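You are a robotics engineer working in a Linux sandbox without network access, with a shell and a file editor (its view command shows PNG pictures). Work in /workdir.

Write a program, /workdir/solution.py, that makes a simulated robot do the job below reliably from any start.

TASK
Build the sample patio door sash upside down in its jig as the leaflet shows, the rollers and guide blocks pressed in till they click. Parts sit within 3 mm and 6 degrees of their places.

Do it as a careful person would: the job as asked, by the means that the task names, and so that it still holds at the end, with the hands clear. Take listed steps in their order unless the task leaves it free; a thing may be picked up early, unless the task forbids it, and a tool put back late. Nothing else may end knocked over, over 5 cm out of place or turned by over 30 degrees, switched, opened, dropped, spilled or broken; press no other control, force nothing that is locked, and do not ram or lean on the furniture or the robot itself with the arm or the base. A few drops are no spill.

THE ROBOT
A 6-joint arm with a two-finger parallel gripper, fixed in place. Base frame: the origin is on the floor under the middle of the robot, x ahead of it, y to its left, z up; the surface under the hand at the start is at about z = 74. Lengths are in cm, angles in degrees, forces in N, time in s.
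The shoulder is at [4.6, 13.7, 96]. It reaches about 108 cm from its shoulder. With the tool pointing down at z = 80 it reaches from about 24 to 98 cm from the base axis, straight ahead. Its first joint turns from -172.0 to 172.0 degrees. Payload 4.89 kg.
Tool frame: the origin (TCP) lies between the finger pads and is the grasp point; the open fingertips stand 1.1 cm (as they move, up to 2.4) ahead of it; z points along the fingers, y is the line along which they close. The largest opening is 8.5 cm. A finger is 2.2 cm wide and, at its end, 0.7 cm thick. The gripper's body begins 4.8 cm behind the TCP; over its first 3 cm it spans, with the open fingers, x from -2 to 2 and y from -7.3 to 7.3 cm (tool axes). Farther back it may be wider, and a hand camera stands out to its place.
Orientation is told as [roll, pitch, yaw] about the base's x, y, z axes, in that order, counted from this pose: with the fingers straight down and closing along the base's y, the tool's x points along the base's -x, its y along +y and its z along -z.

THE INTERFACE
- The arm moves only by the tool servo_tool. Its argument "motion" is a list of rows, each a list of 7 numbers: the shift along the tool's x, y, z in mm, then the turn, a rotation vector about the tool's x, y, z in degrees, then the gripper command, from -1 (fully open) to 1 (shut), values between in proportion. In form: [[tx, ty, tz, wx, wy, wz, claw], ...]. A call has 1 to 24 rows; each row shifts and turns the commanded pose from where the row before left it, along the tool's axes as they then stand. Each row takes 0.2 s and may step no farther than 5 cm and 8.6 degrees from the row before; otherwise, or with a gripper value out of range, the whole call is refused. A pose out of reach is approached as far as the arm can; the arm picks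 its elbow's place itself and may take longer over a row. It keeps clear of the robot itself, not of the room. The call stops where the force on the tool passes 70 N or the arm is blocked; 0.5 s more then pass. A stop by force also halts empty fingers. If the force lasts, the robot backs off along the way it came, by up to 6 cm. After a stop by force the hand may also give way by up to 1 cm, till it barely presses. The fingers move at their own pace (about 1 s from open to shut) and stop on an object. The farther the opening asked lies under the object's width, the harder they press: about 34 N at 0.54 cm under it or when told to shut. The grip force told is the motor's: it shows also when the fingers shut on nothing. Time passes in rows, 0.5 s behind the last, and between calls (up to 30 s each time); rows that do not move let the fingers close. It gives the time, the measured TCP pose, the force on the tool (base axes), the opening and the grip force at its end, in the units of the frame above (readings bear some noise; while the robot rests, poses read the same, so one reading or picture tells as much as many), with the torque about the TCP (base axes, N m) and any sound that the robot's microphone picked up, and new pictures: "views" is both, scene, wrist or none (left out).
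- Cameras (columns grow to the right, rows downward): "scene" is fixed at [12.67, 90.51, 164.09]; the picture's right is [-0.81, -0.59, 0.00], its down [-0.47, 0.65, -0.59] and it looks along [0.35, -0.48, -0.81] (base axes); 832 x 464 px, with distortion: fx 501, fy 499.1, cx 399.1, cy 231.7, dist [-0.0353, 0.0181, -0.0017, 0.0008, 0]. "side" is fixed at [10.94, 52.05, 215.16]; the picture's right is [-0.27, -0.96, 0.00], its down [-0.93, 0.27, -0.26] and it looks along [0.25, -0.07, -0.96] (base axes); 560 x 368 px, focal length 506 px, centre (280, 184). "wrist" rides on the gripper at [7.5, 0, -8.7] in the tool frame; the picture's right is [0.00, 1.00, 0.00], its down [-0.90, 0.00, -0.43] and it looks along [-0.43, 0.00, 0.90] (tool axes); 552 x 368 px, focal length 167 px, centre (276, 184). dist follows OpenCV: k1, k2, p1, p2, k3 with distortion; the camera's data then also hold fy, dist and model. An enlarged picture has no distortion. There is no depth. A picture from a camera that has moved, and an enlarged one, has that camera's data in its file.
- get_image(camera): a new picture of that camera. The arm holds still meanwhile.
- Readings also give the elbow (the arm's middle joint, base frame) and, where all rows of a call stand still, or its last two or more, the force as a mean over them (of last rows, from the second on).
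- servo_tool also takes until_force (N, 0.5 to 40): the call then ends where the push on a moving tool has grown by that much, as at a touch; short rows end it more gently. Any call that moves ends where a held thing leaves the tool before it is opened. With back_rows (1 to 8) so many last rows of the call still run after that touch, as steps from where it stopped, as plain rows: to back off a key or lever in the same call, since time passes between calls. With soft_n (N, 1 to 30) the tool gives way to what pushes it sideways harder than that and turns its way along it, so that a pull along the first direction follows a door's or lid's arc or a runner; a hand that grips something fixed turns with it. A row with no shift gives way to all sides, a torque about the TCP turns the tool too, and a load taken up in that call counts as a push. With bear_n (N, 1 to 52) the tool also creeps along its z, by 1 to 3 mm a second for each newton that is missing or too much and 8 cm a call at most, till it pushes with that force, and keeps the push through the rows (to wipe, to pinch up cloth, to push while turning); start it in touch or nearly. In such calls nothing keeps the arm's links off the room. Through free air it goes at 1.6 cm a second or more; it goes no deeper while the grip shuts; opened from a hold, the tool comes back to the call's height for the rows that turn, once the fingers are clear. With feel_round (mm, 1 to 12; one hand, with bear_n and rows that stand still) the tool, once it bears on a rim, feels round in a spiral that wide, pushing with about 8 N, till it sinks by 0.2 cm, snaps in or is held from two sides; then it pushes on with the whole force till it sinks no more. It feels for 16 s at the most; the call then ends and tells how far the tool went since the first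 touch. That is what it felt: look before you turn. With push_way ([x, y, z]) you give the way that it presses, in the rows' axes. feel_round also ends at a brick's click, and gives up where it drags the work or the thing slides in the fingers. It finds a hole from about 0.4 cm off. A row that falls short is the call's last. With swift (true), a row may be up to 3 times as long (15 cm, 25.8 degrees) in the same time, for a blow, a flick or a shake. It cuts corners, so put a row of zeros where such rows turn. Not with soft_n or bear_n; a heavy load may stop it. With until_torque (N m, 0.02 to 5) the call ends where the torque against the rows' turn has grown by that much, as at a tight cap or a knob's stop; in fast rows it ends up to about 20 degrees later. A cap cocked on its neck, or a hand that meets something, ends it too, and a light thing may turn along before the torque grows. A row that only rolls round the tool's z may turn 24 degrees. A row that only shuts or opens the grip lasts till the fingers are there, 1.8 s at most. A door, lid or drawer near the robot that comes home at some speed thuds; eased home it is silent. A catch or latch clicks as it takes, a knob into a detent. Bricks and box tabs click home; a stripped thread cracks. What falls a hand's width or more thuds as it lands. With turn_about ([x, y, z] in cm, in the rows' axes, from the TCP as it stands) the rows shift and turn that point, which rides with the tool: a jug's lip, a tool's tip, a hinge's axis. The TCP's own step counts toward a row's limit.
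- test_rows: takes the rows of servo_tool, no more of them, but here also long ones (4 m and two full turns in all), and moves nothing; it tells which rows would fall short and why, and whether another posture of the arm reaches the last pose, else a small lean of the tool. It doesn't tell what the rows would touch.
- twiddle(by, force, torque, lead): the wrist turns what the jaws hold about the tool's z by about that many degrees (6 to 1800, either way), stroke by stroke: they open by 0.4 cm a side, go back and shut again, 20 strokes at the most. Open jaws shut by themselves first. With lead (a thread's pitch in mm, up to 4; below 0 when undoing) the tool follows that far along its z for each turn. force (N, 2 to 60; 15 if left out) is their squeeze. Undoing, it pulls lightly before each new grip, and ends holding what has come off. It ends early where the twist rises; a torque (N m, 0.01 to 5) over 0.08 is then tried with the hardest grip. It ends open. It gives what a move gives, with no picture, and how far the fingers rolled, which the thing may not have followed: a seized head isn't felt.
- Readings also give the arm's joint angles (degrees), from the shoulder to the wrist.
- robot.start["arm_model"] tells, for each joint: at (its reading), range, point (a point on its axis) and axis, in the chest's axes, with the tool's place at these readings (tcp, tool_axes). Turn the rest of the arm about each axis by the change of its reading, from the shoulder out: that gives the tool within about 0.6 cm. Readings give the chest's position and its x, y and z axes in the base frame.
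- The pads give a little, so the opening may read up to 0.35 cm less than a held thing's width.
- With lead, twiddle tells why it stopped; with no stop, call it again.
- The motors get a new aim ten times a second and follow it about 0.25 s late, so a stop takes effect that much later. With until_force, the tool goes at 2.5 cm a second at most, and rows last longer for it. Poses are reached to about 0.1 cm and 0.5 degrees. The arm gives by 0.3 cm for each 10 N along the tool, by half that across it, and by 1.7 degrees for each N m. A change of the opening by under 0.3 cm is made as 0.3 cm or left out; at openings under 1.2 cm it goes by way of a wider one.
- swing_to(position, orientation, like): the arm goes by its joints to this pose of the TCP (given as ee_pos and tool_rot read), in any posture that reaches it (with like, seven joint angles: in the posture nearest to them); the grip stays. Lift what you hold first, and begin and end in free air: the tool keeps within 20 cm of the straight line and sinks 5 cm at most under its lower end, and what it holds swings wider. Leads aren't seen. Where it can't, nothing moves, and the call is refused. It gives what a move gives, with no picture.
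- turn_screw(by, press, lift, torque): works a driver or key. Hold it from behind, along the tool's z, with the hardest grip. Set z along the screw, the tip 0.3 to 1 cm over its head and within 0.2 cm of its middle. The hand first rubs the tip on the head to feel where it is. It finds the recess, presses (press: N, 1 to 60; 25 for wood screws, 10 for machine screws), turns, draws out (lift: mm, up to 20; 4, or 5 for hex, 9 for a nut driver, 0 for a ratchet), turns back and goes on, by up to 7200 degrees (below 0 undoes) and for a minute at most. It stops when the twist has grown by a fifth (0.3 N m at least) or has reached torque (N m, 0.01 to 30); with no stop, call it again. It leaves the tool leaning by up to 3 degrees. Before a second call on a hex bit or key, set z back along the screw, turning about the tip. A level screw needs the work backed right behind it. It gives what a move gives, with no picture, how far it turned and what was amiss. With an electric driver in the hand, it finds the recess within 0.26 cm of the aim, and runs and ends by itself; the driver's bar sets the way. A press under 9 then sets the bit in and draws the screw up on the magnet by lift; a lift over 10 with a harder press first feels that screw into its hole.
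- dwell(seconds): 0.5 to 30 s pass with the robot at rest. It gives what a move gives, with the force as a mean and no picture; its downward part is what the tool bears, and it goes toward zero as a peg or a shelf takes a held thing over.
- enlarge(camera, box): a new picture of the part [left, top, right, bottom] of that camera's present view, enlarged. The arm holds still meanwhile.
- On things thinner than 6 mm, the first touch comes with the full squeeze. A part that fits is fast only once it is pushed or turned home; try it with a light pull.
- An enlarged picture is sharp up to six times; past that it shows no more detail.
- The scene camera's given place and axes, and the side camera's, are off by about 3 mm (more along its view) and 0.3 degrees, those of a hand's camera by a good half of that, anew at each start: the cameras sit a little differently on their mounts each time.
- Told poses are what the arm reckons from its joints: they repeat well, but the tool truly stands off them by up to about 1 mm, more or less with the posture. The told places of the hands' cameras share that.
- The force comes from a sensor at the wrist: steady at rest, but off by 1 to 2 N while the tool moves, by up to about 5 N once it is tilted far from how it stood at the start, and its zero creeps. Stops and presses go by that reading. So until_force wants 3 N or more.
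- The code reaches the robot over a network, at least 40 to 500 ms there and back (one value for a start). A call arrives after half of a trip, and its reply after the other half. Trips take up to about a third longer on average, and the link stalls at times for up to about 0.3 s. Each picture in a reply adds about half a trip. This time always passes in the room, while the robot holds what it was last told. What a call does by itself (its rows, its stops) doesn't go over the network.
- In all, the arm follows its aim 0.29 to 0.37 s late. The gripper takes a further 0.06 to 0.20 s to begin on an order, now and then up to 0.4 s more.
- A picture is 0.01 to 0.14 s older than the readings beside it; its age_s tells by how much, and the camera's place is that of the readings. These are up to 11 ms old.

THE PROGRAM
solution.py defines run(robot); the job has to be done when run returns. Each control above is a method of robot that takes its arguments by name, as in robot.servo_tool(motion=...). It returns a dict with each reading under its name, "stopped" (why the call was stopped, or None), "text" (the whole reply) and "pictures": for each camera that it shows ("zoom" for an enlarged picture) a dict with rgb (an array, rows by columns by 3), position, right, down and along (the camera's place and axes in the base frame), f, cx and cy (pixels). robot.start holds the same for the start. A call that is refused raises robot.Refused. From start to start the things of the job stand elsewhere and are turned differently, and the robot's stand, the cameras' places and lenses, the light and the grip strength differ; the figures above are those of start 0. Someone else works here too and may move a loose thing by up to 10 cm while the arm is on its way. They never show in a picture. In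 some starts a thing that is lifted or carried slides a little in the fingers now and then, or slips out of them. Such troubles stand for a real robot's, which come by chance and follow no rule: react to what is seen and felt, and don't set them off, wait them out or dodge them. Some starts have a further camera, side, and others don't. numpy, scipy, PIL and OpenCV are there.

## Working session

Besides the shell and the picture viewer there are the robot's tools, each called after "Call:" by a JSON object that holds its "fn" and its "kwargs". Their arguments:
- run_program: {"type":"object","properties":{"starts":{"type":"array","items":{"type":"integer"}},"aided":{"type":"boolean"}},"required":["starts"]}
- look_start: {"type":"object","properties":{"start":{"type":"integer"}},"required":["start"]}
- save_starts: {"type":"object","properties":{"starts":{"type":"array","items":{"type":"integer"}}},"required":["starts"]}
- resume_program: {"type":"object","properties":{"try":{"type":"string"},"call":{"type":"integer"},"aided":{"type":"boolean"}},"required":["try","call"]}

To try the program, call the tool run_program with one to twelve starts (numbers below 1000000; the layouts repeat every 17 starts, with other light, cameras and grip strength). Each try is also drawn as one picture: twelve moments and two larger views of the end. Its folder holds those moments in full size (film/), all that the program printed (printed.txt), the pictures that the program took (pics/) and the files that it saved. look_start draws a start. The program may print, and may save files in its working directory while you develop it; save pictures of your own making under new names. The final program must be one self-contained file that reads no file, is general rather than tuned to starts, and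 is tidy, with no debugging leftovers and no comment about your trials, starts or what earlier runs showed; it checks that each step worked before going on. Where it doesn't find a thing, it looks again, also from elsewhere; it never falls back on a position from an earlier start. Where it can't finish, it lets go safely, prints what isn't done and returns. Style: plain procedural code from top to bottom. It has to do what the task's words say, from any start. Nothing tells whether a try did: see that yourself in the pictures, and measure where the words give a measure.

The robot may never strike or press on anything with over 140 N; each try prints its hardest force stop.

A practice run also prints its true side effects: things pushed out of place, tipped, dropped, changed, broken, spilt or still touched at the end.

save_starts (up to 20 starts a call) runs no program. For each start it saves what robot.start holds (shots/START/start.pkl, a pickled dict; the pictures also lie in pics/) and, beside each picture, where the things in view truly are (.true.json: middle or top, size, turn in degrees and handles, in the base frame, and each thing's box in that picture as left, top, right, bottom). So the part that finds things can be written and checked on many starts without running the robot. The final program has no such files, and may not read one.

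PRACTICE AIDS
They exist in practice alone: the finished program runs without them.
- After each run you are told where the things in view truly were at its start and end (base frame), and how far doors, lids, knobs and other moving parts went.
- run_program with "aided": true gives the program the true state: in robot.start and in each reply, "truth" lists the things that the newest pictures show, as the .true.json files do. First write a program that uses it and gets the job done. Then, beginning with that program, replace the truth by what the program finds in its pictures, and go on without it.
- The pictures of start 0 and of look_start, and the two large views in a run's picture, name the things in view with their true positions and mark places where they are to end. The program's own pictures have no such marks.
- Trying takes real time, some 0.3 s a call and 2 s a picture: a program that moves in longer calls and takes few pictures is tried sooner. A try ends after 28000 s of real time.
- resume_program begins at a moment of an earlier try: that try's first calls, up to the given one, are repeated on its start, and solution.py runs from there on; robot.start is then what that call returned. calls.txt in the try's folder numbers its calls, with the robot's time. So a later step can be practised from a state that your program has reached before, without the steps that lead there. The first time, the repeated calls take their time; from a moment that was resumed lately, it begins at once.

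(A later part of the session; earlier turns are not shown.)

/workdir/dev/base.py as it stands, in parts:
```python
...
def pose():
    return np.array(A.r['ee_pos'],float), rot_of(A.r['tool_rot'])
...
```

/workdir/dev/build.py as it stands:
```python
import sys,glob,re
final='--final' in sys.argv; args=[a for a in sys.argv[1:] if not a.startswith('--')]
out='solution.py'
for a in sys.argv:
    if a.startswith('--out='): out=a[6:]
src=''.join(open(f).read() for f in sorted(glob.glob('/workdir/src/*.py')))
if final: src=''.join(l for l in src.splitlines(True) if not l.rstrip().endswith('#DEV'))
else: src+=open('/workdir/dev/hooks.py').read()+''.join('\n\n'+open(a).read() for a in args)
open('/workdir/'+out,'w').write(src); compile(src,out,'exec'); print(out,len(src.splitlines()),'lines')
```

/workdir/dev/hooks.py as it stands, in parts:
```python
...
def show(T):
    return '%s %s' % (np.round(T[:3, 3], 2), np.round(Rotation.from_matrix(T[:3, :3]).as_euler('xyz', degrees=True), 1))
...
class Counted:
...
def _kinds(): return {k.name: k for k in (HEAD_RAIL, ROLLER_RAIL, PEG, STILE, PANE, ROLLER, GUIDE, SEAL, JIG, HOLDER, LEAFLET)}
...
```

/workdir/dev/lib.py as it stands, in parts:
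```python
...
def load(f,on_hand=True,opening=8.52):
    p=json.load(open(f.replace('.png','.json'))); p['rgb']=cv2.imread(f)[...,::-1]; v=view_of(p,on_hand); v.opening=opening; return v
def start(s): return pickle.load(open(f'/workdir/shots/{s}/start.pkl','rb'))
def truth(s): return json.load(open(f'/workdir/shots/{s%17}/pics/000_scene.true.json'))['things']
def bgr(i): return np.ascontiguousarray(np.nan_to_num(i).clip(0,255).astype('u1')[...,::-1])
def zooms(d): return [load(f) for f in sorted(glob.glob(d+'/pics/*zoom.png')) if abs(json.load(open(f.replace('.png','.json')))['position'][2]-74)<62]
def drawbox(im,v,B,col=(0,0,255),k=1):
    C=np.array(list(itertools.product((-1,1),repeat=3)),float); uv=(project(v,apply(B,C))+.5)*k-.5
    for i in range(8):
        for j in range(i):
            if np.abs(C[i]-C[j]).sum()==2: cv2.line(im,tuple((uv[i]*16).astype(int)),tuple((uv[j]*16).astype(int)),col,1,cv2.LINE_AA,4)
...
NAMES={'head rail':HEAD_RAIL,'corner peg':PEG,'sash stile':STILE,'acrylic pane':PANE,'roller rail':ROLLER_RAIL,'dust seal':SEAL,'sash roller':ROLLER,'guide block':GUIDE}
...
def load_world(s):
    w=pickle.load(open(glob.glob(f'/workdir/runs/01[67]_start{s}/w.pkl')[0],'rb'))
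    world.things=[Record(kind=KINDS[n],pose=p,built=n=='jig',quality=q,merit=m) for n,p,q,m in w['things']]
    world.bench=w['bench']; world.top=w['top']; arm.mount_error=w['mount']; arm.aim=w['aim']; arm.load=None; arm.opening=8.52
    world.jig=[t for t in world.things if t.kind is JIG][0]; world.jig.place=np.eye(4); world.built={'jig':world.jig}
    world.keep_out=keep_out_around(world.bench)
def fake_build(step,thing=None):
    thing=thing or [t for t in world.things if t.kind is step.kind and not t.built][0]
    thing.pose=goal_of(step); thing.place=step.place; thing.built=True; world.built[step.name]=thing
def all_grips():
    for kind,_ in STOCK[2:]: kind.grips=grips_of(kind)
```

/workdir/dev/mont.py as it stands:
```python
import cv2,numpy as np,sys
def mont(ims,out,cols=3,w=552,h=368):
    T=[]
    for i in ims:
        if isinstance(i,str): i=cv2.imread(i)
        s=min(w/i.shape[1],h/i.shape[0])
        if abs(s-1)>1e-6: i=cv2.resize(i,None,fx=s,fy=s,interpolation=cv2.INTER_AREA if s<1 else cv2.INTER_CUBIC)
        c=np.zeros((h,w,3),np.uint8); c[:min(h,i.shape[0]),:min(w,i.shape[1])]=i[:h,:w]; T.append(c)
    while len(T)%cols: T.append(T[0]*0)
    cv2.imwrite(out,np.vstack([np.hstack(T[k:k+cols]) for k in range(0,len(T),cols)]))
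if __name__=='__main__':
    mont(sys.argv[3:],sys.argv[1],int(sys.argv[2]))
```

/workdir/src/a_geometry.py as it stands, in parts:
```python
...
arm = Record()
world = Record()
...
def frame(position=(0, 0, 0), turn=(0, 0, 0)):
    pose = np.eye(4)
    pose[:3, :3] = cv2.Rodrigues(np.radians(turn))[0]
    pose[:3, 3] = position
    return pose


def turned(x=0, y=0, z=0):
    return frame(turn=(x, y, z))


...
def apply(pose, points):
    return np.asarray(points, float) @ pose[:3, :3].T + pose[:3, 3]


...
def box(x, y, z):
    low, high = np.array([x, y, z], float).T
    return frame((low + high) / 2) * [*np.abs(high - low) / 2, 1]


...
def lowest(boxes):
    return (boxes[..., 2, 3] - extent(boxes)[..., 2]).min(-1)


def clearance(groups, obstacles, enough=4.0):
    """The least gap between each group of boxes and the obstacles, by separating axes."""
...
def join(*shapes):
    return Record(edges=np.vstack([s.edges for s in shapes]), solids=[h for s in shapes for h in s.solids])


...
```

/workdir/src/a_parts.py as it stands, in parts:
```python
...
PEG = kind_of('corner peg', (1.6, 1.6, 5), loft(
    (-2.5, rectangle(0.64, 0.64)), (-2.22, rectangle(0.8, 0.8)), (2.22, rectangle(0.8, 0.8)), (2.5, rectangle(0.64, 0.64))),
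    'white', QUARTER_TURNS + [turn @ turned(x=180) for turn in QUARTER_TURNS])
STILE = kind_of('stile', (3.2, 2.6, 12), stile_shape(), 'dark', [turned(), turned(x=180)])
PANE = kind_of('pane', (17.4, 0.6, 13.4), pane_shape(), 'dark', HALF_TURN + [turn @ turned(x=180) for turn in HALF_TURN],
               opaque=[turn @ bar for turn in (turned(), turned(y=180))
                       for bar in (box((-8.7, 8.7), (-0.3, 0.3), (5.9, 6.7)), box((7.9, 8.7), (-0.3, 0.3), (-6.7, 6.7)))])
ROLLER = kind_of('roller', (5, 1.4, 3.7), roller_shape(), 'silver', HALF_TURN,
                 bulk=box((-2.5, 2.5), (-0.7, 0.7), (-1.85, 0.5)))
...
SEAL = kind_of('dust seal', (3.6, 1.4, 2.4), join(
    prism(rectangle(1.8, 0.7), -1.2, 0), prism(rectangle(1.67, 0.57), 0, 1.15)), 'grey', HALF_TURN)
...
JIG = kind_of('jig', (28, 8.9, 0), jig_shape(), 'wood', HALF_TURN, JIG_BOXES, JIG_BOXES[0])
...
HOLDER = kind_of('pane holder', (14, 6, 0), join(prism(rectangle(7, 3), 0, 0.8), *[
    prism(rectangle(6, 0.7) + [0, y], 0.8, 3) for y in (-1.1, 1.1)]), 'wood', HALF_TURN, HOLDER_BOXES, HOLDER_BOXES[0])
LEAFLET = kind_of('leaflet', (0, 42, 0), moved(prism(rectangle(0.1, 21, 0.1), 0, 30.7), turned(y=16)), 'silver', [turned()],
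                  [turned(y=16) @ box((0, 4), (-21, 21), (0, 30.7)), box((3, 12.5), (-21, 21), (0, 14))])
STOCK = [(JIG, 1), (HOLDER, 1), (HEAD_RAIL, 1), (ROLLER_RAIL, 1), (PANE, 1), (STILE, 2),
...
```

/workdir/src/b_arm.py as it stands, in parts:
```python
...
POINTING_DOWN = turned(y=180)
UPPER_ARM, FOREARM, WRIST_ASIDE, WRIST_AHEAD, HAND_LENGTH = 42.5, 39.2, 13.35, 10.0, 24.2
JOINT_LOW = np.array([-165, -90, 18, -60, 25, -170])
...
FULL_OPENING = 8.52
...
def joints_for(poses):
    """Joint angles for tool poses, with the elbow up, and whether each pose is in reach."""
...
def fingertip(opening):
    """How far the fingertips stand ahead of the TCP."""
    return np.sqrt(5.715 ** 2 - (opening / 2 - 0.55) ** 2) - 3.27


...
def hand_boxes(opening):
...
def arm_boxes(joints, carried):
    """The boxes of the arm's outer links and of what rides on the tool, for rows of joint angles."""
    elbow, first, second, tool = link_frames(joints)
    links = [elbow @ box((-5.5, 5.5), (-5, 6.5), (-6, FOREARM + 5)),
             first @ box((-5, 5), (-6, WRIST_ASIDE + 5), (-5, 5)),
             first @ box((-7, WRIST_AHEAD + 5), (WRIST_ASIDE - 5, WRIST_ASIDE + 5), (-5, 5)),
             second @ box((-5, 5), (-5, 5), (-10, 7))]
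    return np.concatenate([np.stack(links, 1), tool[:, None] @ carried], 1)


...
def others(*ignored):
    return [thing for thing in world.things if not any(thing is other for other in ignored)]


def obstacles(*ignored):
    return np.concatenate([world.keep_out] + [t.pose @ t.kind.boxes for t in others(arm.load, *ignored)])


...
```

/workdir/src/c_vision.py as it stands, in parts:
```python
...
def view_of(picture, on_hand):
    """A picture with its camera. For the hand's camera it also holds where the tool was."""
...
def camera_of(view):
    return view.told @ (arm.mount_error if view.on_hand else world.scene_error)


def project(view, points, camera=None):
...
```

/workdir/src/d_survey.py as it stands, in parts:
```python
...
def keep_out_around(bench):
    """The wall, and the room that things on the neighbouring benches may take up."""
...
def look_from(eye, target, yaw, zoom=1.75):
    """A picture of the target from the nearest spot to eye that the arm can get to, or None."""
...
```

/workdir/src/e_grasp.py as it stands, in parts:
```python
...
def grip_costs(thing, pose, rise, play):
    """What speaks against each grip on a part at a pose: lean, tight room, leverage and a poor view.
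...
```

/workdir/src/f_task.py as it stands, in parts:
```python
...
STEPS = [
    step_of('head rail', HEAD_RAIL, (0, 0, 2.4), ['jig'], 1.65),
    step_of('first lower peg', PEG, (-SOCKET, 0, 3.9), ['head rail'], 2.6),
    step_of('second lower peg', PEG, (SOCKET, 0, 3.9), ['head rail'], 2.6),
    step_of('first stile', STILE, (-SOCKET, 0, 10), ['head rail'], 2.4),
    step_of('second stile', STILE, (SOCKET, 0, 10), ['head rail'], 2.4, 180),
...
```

```bash
cd /workdir && cat > dev/t8.py <<'E'
exec(open('/workdir/dev/lib.py').read())
all_grips()
lean=lambda T:round(np.degrees(np.arccos(np.clip(-T[2,2],-1,1))))
def why(t,top=3):
    G=t.kind.grips; T=t.pose@G.tools
    ok=(-T[:,2,2]>-.05)&(T[:,2,3]+fingertip(G.widths)*T[:,2,2]-1.1*np.abs(T[:,2,0])>world.top+.1)
    J,R=joints_for(T); print('  ',t.kind.name,show(t.pose),'ok',ok.sum(),'reached',(ok&R).sum(),'finite',np.isfinite(grip_costs(t,t.pose,1.5,1)).sum())
    idx=np.nonzero(ok&R)[0]
    if not len(idx): return
    B=arm_boxes(J[idx],np.array([hand_boxes(min(w+1,8.52)) for w in G.widths[idx]]))
    obs=[('keep%d'%i,b[None]) for i,b in enumerate(world.keep_out)]+[(u.kind.name,u.pose@u.kind.boxes) for u in others(t)]
    C=np.array([clearance(B,o) for _,o in obs]+[lowest(B)-world.top]); names=[n for n,_ in obs]+['bench']
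    for k in np.argsort(-C.min(0))[:top]:
        j=C[:,k].argmin(); parts=[clearance(B[k][m][None,None],obs[j][1])[0] for m in range(B.shape[1])] if j<len(obs) else [0]
        print('      lean',lean(T[idx[k]]),'w',G.widths[idx[k]],'gap %.1f'%C[j,k],names[j],'box',np.argmin(parts),J[idx[k]].round())
if __name__=='__main__':
  for s,n,kind in ((10,13,SEAL),(11,4,STILE),(11,7,PEG),(0,10,ROLLER),(5,13,SEAL),(8,6,PEG)):
    load_world(s); print(s,show(world.bench),[show(t.pose) for t in world.things if t.kind in (LEAFLET,JIG)])
    for st in STEPS[:n]:
        c=[t for t in world.things if t.kind is st.kind and not t.built]
        fake_build(st,min(c,key=lambda t:grip_costs(t,t.pose,1.5,1).min()))
    for t in world.things:
        if t.kind is kind and not t.built: why(t)
E
python3 dev/t8.py | sed -e 's/  */ /g'; tail -3 /tmp/p1.txt
```

```text
10 [71. 38. 73.95] [0. 0. 0.] ['[81.91 58.12 74. ] [ 0. 0. -1.]', '[68.49 37.61 73.95] [ 0. 0. 90.]']
 dust seal [77.35 36.27 75.15] [ 0. 0. 140.4] ok 140 reached 90 finite 3
 lean 0 w 1.14 gap 0.6 roller rail box 7 [ 17. 54. 64. 118. 90. -123.]
 lean 0 w 1.14 gap 0.5 guide block box 0 [ 17. 54. 64. 119. 90. -123.]
 lean 0 w 1.14 gap 0.3 guide block box 0 [ 17. 54. 64. 119. 90. -123.]
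11 [71. 43. 73.96] [0. 0. 0.] ['[81.93 63.69 74. ] [ 0. 0. -0.5]', '[68.42 42.52 73.96] [ 0. 0. 90.]']
 stile [90.73 34.05 79.96] [ 0. 0. 65.5] ok 992 reached 400 finite 0
 lean 30 w 3.2 gap -0.3 leaflet box 4 [ 19. 59. 53. 135. 110. 39.]
 lean 30 w 3.2 gap -0.3 leaflet box 4 [ 19. 58. 53. 135. 110. 40.]
 lean 30 w 3.2 gap -0.3 leaflet box 4 [ 19. 58. 54. 134. 110. 40.]
11 [71. 43. 73.96] [0. 0. 0.] ['[81.93 63.69 74. ] [ 0. 0. -0.5]', '[68.42 42.52 73.96] [ 0. 0. 90.]']
 corner peg [71.81 81.12 76.46] [ 0. 0. 69.8] ok 1348 reached 133 finite 0
 lean 45 w 1.6 gap -6.7 pane box 1 [ 38. 78. 34. 152. 68. -24.]
 lean 45 w 1.6 gap -6.7 pane box 1 [ 38. 78. 34. 152. 68. 156.]
 lean 45 w 1.6 gap -6.9 pane box 1 [ 38. 78. 33. 152. 68. 156.]
0 [62. 43. 73.98] [0. 0. 0.] ['[70.38 62.04 74. ] [ 0. 0. -0.4]', '[58.65 42.54 73.98] [ 0. 0. 90.]']
 roller [78.23 35.84 74.68] [-90. 0. 89.7] ok 1430 reached 418 finite 0
 lean 0 w 5.0 gap -1.5 leaflet box 4 [ 17. 55. 64. 120. 90. 17.]
 lean 0 w 5.0 gap -1.5 leaflet box 4 [ 17. 56. 65. 120. 90. 17.]
 lean 0 w 5.0 gap -1.5 leaflet box 4 [ 17. 56. 63. 119. 90. 17.]
5 [76. 49. 73.93] [0. 0. 0.] ['[87.21 66.86 74. ] [0. 0. 1.2]', '[73.54 47.58 73.93] [ 0. 0. 90.]']
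 dust seal [81.93 39.36 75.13] [ 0. 0. 23.] ok 140 reached 66 finite 16
 lean 30 w 3.34 gap 1.1 bench box 0 [ 10. 64. 48. 105. 61. 75.]
 lean 30 w 3.34 gap 1.1 bench box 0 [ 10. 64. 48. 105. 61. -105.]
 lean 15 w 3.34 gap 0.9 stile box 4 [ 14. 62. 49. 109. 75. 81.]
8 [77. 36. 73.99] [0. 0. 0.] ['[85.71 58.76 74. ] [ 0. 0. -1.1]', '[73.42 37.58 73.99] [ 0. 0. 90.]']
 corner peg [81.14 48.85 76.49] [ 0. 0. 72.5] ok 1348 reached 683 finite 0
 lean 0 w 1.6 gap -0.3 stile box 4 [ 24. 70. 29. 100. 90. -48.]
 lean 0 w 1.6 gap -0.3 stile box 4 [ 24. 70. 29. 99. 90. -48.]
 lean 0 w 1.6 gap -0.3 stile box 4 [ 24. 71. 30. 101. 90. -48.]
 corner peg [77.28 73.93 76.49] [ 0. 0. 47.6] ok 1348 reached 112 finite 0
 lean 30 w 1.6 gap -0.4 pane box 0 [ 37. 77. 26. 133. 85. -9.]
 lean 30 w 1.6 gap -0.6 pane box 0 [ 37. 78. 26. 133. 85. -9.]
 lean 30 w 1.6 gap -0.8 pane box 0 [ 37. 78. 25. 132. 85. -9.]
8 second upper peg NO PLAN
8 first roller 13.3 lean 0 90 w 5.0 short 1.2 12.3s
8 second roller 14.3 lean 0 90 w 5.0 short 1.2 7.7s
```

```bash
cd /workdir && cat > /tmp/r.py <<'E'
exec(open('/workdir/dev/lib.py').read())
for s in sorted(int(d) for d in os.listdir('shots') if d.isdigit()):
    r=start(s); m=r['arm_model']
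    if s==0: print([k for k in r if k not in('pictures',)])
    th=truth(s); 
    far=max((norm(np.array(t['centre'][:2])-[6,0]),t['name']) for t in th if t['name'] in NAMES)
    print(s,m['point'][0],r.get('chest position',r.get('chest_position')),r['ee_pos'],'side' in r['pictures'],round(far[0]),far[1],[t['name'] for t in th if t['name'] not in NAMES])
E
python3 /tmp/r.py | cut -c1-220
```

```text
['stopped', 'text', 'time', 'ee_pos', 'tool_rot', 'ft_force', 'torque', 'gripper_width', 'gripper_force', 'joint angles', 'elbow', 'chest position', 'chest axes', 'arm_model']
0 [6.0, 0.0, 0.0] [-0.01, 0.01, 96.0] [58.96, 18.88, 106.2] True 100 corner peg ['oil bottle', 'track brush']
1 [6.0, 0.0, 0.0] [-0.0, -0.01, 96.0] [24.19, 38.94, 106.77] True 95 acrylic pane []
2 [6.0, 0.0, 0.0] [0.01, -0.02, 95.99] [42.55, 37.7, 106.85] True 98 corner peg []
3 [6.0, 0.0, 0.0] [-0.01, -0.01, 96.0] [51.6, 21.89, 98.25] True 96 acrylic pane []
4 [6.0, 0.0, 0.0] [0.01, 0.01, 96.0] [34.92, 26.43, 108.87] True 92 acrylic pane []
5 [6.0, 0.0, 0.0] [-0.0, 0.01, 96.0] [25.15, 53.37, 102.01] True 103 acrylic pane []
6 [6.0, 0.0, 0.0] [0.0, 0.0, 96.0] [11.7, 51.78, 105.1] True 86 head rail []
7 [6.0, 0.0, 0.0] [-0.01, 0.01, 95.99] [58.82, 5.29, 104.25] True 87 acrylic pane ['oil bottle', 'track brush']
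8 [6.0, 0.0, 0.0] [-0.01, -0.0, 95.99] [34.07, 42.82, 99.6] True 103 corner peg []
9 [6.0, 0.0, 0.0] [0.0, 0.01, 96.0] [58.65, 7.32, 103.79] True 88 acrylic pane ['oil bottle', 'track brush']
10 [6.0, 0.0, 0.0] [-0.0, 0.02, 96.01] [53.68, 16.04, 98.67] True 93 acrylic pane ['oil bottle', 'track brush']
11 [6.0, 0.0, 0.0] [-0.0, 0.01, 96.02] [54.1, 14.78, 105.55] True 104 corner peg ['oil bottle', 'track brush']
12 [6.0, 0.0, 0.0] [0.02, -0.01, 95.99] [43.6, 30.69, 106.14] True 95 corner peg []
13 [6.0, 0.0, 0.0] [-0.01, -0.0, 96.01] [32.0, 40.7, 106.91] True 104 acrylic pane []
14 [6.0, 0.0, 0.0] [0.0, 0.0, 96.0] [54.17, 3.99, 105.07] True 91 acrylic pane ['oil bottle', 'track brush']
15 [6.0, 0.0, 0.0] [0.02, 0.0, 95.99] [55.01, 10.27, 99.08] True 98 acrylic pane []
16 [6.0, 0.0, 0.0] [0.01, -0.01, 96.01] [55.99, 2.4, 105.68] True 94 corner peg ['oil bottle', 'track brush']
```

```bash
cd /workdir && cat > /tmp/r.py <<'E'
exec(open('/workdir/dev/lib.py').read())
ims=[]
for s,ks in ((11,(0,1,2)),(0,(1,2,8,9,10,11))):
    load_world(s); V=zooms(glob.glob(f'/workdir/runs/01[67]_start{s}')[0]); L=[t for t in world.things if t.kind is LEAFLET][0]
    c=apply(L.pose,(6,-21,10))
    good=sorted([v for v in V if np.all(np.abs(project(v,c)-[276,184])<[230,150])],key=lambda v:camera_of(v)[1,3]-camera_of(v)[0,3])[:2]
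    for v in good:
        im=bgr(v.image)
        for b in LEAFLET.boxes: drawbox(im,v,L.pose@b)
        ims.append(im)
mont(ims,'/tmp/a.png',2)
E
python3 /tmp/r.py
```

```text
(no output)
```

View /tmp/a.png

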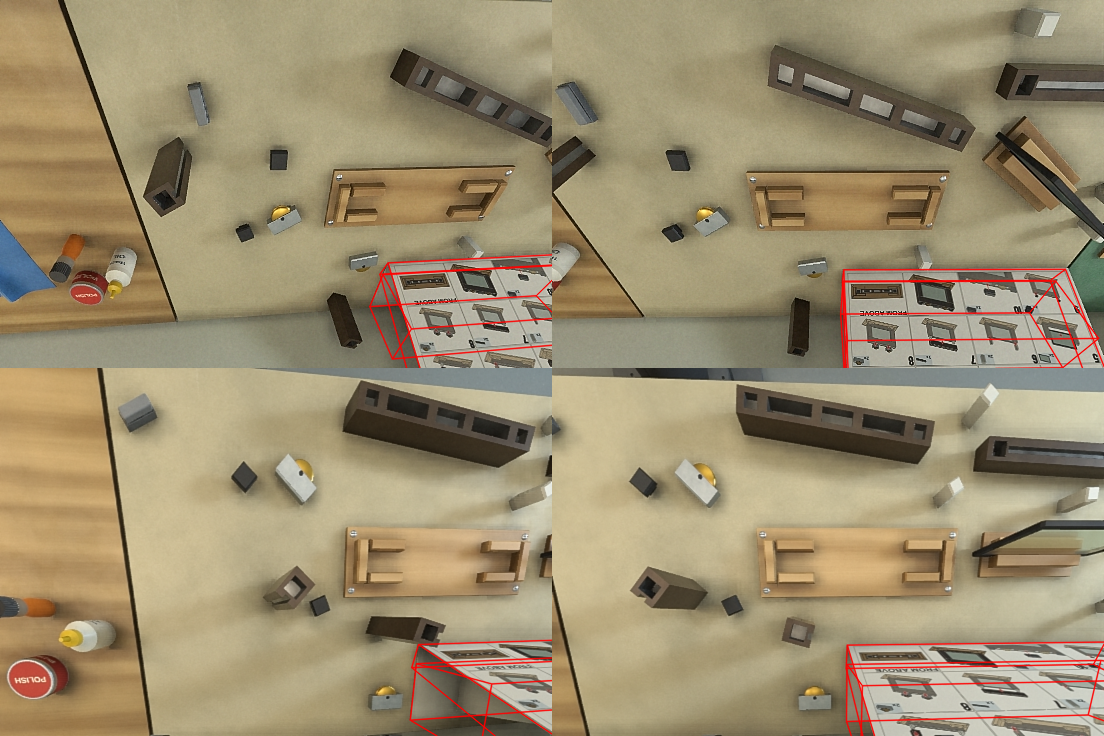

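```bash
cd /workdir && cat > dev/m_d.py <<'E'
def run(the_robot):
    global robot
    import pickle
    robot = Counted(the_robot)
    vars(arm).update(reply=robot.start, claw=-1.0, opening=FULL_OPENING, load=None, snapped=False, mount_error=np.eye(4), shoulder=np.array([6.0, 0, 96]))
    arm.whole_view = view_of(robot.start['pictures']['wrist'], True); arm.aim = arm.whole_view.tool
    w=pickle.load(open('/workdir/runs/016_start0/w.pkl','rb')); K=_kinds()
    vars(world).update(top=74.0, scene_error=np.eye(4), built={}, bench=w['bench'], things=[Record(kind=K[n],pose=p,built=False) for n,p,q,m in w['things']])
    world.keep_out=keep_out_around(world.bench)
    for eye,yaw in (((77,15,104),90),((77,22,104),-90),((78,26,100),180),((78,26,100),0)):
        v=look_from(np.array(eye,float),np.array([79,55,80.]),yaw,1.8)
        print(v and show(v.tool))
E
python3 dev/build.py dev/m_d.py
```

```text
solution.py 1465 lines
```

Call:
{"fn": "run_program", "kwargs": {"starts": [0], "aided": true}}

```text
start 0: the program ran to its end; ended at 31 s after 11 calls; force stops 0; side effects: none; picture: runs/025_start0/film.png
truly, at the start (base frame, cm): head rail middle [46.0, 69.7, 75.6], turned -92.0 degrees; corner peg middle [51.1, 71.7, 76.5], turned 2.0 degrees; corner peg middle [50.3, 53.8, 76.5], turned 32.0 degrees; corner peg middle [41.0, 56.9, 76.5], turned -129.0 degrees; corner peg middle [64.7, 80.7, 76.5], turned 114.0 degrees; sash stile middle [62.5, 19.0, 80.0], turned -43.0 degrees; sash stile middle [67.4, 34.1, 80.0], turned 73.0 degrees; acrylic pane middle [57.2, 67.4, 81.5], turned -90.0 degrees; roller rail middle [43.3, 39.2, 76.2], turned -97.0 degrees; dust seal middle [43.3, 3.6, 75.2], turned -63.0 degrees; sash roller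 middle [48.5, 21.9, 74.7], turned -135.0 degrees; guide block middle [64.1, 24.6, 75.1], turned 112.0 degrees; sash roller middle [78.2, 35.8, 74.7], turned -90.0 degrees; guide block middle [49.2, 15.1, 75.1], turned 136.0 degrees; oil bottle middle [67.0, -4.3, 78.9], turned -90.0 degrees; track brush middle [63.7, -10.3, 78.3], turned -90.0 degrees
truly, at the end (base frame, cm): head rail middle [46.0, 69.7, 75.6], turned -92.0 degrees; corner peg middle [51.1, 71.7, 76.5], turned 2.0 degrees; corner peg middle [50.3, 53.8, 76.5], turned 32.0 degrees; corner peg middle [41.0, 56.9, 76.5], turned -129.0 degrees; corner peg middle [64.7, 80.7, 76.5], turned 114.0 degrees; sash stile middle [62.5, 19.0, 80.0], turned -43.0 degrees; sash stile middle [67.4, 34.1, 80.0], turned 73.0 degrees; acrylic pane middle [57.2, 67.4, 81.5], turned -90.0 degrees; roller rail middle [43.3, 39.2, 76.2], turned -97.0 degrees; dust seal middle [43.3, 3.6, 75.2], turned -63.0 degrees; sash roller middle [48.5, 21.9, 74.7], turned -135.0 degrees; guide block middle [64.1, 24.6, 75.1], turned 112.0 degrees; sash roller middle [78.2, 35.8, 74.7], turned -90.0 degrees; guide block middle [49.2, 15.1, 75.1], turned 136.0 degrees; leaflet middle [76.4, 61.9, 88.7], turned -90.0 degrees; oil bottle middle [67.0, -4.3, 78.9], turned -90.0 degrees
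[ 74.57  25.72 105.98] [-168.6   59.   -83.8]
[73.44 22.37 95.89] [163.7 -51.3  98. ]
[62.36 30.26 93.42] [-121.2  -17.4   -9.9]
[ 76.3   27.47 102.87] [128.   16.4 172. ]
```

```bash
cd /workdir && cat > /tmp/r.py <<'E'
exec(open('/workdir/dev/lib.py').read())
ims=[]
load_world(0); V=zooms('runs/025_start0'); L=[t for t in world.things if t.kind is LEAFLET][0]
for v in V:
    im=bgr(v.image)
    for b in LEAFLET.boxes: drawbox(im,v,L.pose@b)
    ims.append(im)
mont(ims,'/tmp/a.png',2)
E
python3 /tmp/r.py
```

```text
(no output)
```

View /tmp/a.png

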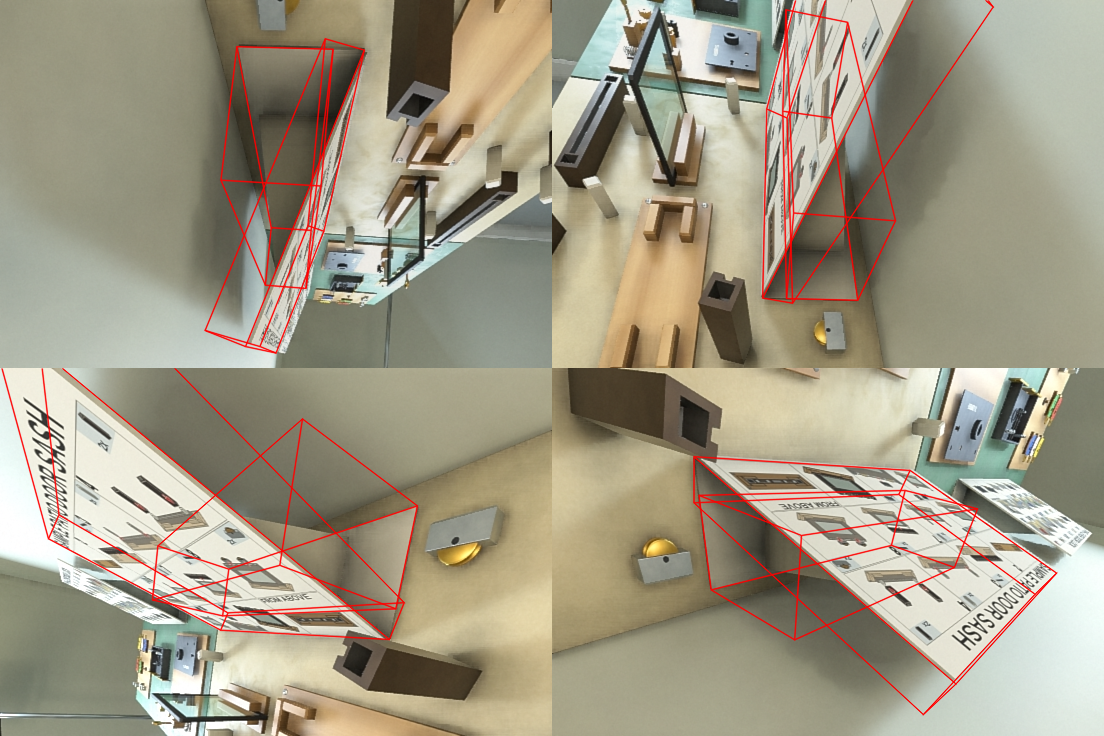

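```bash
cd /workdir && python3 - <<'E'
p='src/a_parts.py'; s=open(p).read()
s=s.replace("[turned(y=16) @ box((0, 4), (-21, 21), (0, 30.7)), box((3, 12.5), (-21, 21), (0, 14))])","[turned(y=16) @ b for b in (box((0, 0.6), (-21, 21), (0, 30.7)), box((0, 12), (-10, 10), (0, 26)))])")
open(p,'w').write(s)
p='src/b_arm.py'; s=open(p).read()
a=s.index("    links = [elbow @"); b=s.index("    return np.concatenate([np.stack(links")
s=s[:a]+'''    thick = np.array([-4.2, 4.2])
    links = [elbow @ box(thick, (-4.2, 5), (0, FOREARM + 4.2)),
             elbow @ box((-6, 6), (-6, 19), (-6, 12)),
             first @ box(thick, (-6, WRIST_ASIDE + 4.2), thick),
             first @ box((-6, WRIST_AHEAD + 4.2), WRIST_ASIDE + thick, thick),
             second @ box(thick, thick, (-10, 6))]
'''+s[b:]
open(p,'w').write(s)
E
cat > dev/t9.py <<'E'
exec(open('/workdir/dev/lib.py').read())
all_grips()
# stage: number of steps built; loose parts of kinds used up are removed
for s in map(int,sys.argv[1:]):
    load_world(s); loose=[t for t in world.things if not t.built and hasattr(t.kind,'grips')]; base=[t for t in world.things if not any(t is u for u in loose)]
    rows={id(t):[] for t in loose}
    for n in (0,1,3,5,6,9,13):
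        left={st.kind.name for st in STEPS[n:]}
        world.things=base+[t for t in loose if t.kind.name in left]
        for st in STEPS[:n]: world.things.append(Record(kind=st.kind,pose=world.jig.pose@st.place,built=True))
        for t in loose:
            if t.kind.name in left: rows[id(t)].append((t.kind.grips.costs+grip_costs(t,t.pose,1.5,1)).min())
    for t in loose:
        r=rows[id(t)]
        if max(r)>4.5: print(s,t.kind.name,np.round(t.pose[:2,3]),' '.join('%.1f'%c for c in r),flush=True)
E
(OMP_NUM_THREADS=1 python3 dev/t9.py 0 1 2 3 4 5 6 7 8 > /tmp/p1.txt 2>&1 &) ; OMP_NUM_THREADS=1 python3 dev/t9.py 9 10 11 12 13 14 15 16 > /tmp/p2.txt 2>&1; sleep 8; echo "stages 0 1 3 5 6 9 13"; cat /tmp/p1.txt /tmp/p2.txt
```

```text
stages 0 1 3 5 6 9 13
0 corner peg [65. 81.] inf inf inf inf 2.6
0 roller [78. 36.] inf inf inf 5.6 5.6 5.6
1 dust seal [78. 17.] inf inf inf 5.0 5.0 5.0 5.0
2 corner peg [72. 72.] inf inf inf inf 2.8
3 guide block [68. 22.] 5.8 5.8 5.8 4.2 4.2 3.5
3 roller [69. -2.] 6.8 6.8 6.8 2.3 2.3 2.3
3 corner peg [84. 53.] inf inf inf inf 1.6
7 roller [47. 15.] inf inf inf inf inf 2.2
8 corner peg [81. 49.] 2.4 2.4 2.4 inf inf
8 corner peg [77. 74.] inf inf inf inf 3.9
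11 stile [91. 34.] inf inf inf
11 corner peg [72. 81.] inf inf inf inf inf
11 corner peg [67. 80.] inf inf inf inf 1.9
13 corner peg [69. 66.] 1.5 1.5 1.5 5.5 3.2
14 corner peg [65. 55.] 3.8 3.8 3.8 inf 2.7
14 guide block [84. 15.] 3.1 3.1 3.1 4.7 4.7 4.7
14 corner peg [69. 39.] 0.8 0.8 0.8 0.8 inf
14 roller [48. 10.] 8.9 8.9 8.9 2.2 2.2 2.2
16 corner peg [69. 42.] 0.8 0.8 0.8 2.3 4.7
```

```bash
cd /workdir && cat > /tmp/r.py <<'E'
__name__='x'
exec(open('/workdir/dev/t8.py').read())
load_world(11)
for t in world.things:
    if (t.kind is STILE and t.pose[0,3]>85) or (t.kind is PEG and t.pose[1,3]>80.5): why(t,4)
print([ (t.kind.name,show(t.pose)) for t in world.things if t.kind in (PANE,HOLDER,PEG)])
load_world(11)
for st in STEPS[:6]:
    c=[t for t in world.things if t.kind is st.kind and not t.built]
    fake_build(st,min(c,key=lambda t:t.pose[1,3]))
for t in world.things:
    if (t.kind is PEG and t.pose[1,3]>80.5): why(t,4)
world.things=[t for t in world.things if not(t.kind is PEG and 79<t.pose[1,3]<80.5)]
for t in world.things:
    if (t.kind is PEG and t.pose[1,3]>80.5): why(t,4)
E
python3 /tmp/r.py | sed -e 's/  */ /g'
```

```text
 stile [90.73 34.05 79.96] [ 0. 0. 65.5] ok 992 reached 400 finite 0
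 lean 30 w 3.2 gap -0.3 leaflet box 5 [ 19. 59. 53. 135. 110. 39.]
 lean 30 w 3.2 gap -0.3 leaflet box 5 [ 19. 58. 54. 134. 110. 40.]
 lean 30 w 3.2 gap -0.3 leaflet box 5 [ 19. 58. 53. 135. 110. 40.]
 lean 30 w 3.2 gap -0.3 leaflet box 5 [ 19. 58. 54. 134. 110. 40.]
 corner peg [71.81 81.12 76.46] [ 0. 0. 69.8] ok 1348 reached 133 finite 0
 lean 45 w 1.6 gap -2.9 pane box 2 [ 38. 81. 28. 150. 68. -23.]
 lean 45 w 1.6 gap -2.9 pane box 2 [ 38. 81. 28. 150. 68. 157.]
 lean 45 w 1.6 gap -2.9 pane box 2 [ 38. 82. 28. 150. 68. 157.]
 lean 45 w 1.6 gap -2.9 pane box 2 [ 38. 82. 28. 150. 68. -23.]
[('pane', '[63.3 68.08 81.46] [-1.2 -0.2 57.9]'), ('pane holder', '[63.71 68.08 73.96] [ 0. 0. 57.8]'), ('corner peg', '[49.26 59.4 76.46] [ 0. 0. 90.4]'), ('corner peg', '[77.1 55.67 76.46] [ 0. 0. 81.]'), ('corner peg', '[71.81 81.12 76.46] [ 0. 0. 69.8]'), ('corner peg', '[66.55 79.96 76.46] [ 0. 0. 34.1]')]
 corner peg [71.81 81.12 76.46] [ 0. 0. 69.8] ok 1348 reached 133 finite 0
 lean 45 w 1.6 gap -5.9 pane box 2 [ 38. 78. 34. 152. 68. 156.]
 lean 45 w 1.6 gap -5.9 pane box 2 [ 38. 78. 34. 152. 68. -24.]
 lean 45 w 1.6 gap -6.2 pane box 2 [ 38. 78. 33. 152. 68. 156.]
 lean 45 w 1.6 gap -6.2 pane box 2 [ 38. 78. 33. 152. 68. -24.]
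 corner peg [71.81 81.12 76.46] [ 0. 0. 69.8] ok 1348 reached 133 finite 0
 lean 45 w 1.6 gap -5.9 pane box 2 [ 38. 78. 34. 152. 68. 156.]
 lean 45 w 1.6 gap -5.9 pane box 2 [ 38. 78. 34. 152. 68. -24.]
 lean 45 w 1.6 gap -6.2 pane box 2 [ 38. 78. 33. 152. 68. 156.]
 lean 45 w 1.6 gap -6.2 pane box 2 [ 38. 78. 33. 152. 68. -24.]
```

```bash
cd /workdir && cat > /tmp/r.py <<'E'
exec(open('/workdir/dev/lib.py').read())
JOINT_LOW[2]=8
for n in (0,6,9):
    load_world(11)
    for st in STEPS[:n]:
        c=[t for t in world.things if t.kind is st.kind and not t.built]
        if n==9 and st is STEPS[7]: continue
        fake_build(st,min(c,key=lambda t:t.pose[1,3]))
    t=max((t for t in world.things if t.kind is PEG),key=lambda t:t.pose[1,3])
    P=[(d,l,f) for d in range(-20,120,5) for l in np.arange(20,85,2.5) for f in (0,180)]
    T=np.array([frame(t.pose[:3,3]+[0,0,1.5])@turned(z=d)@turned(y=-l)@turned(z=f)@POINTING_DOWN@frame((0,0,.5-fingertip(1.6))) for d,l,f in P])
    J,R=joints_for(T); B=arm_boxes(J,hand_boxes(3.2)); C=np.where(R,np.minimum(clearance(B,obstacles(t)),lowest(B)-74),-99)
    print(n,[(P[k],round(C[k],1),round(J[k,2])) for k in np.argsort(-C)[:14:2]])
E
python3 /tmp/r.py | sed -e 's/np.float64//g'
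```

```text
0 [((75, (35.0), 180), (-2.3), 11), ((35, (35.0), 0), (-2.3), 16), ((30, (35.0), 0), (-2.4), 10), ((75, (37.5), 180), (-2.5), 18), ((95, (55.0), 0), (-2.5), 9), ((95, (57.5), 0), (-2.5), 9), ((80, (37.5), 0), (-2.7), 12)]
6 [((25, (37.5), 180), (1.0), 11), ((25, (40.0), 180), (0.8), 16), ((20, (42.5), 0), (0.8), 13), ((30, (40.0), 180), (0.7), 21), ((25, (42.5), 180), (0.7), 20), ((20, (45.0), 0), (0.6), 17), ((15, (47.5), 180), (0.6), 9)]
9 [((25, (57.5), 180), (2.0), 27), ((25, (52.5), 180), (1.8), 27), ((30, (52.5), 0), (1.8), 31), ((25, (50.0), 0), (1.7), 26), ((25, (47.5), 0), (1.6), 25), ((30, (50.0), 180), (1.6), 30), ((25, (45.0), 0), (1.5), 23)]
```

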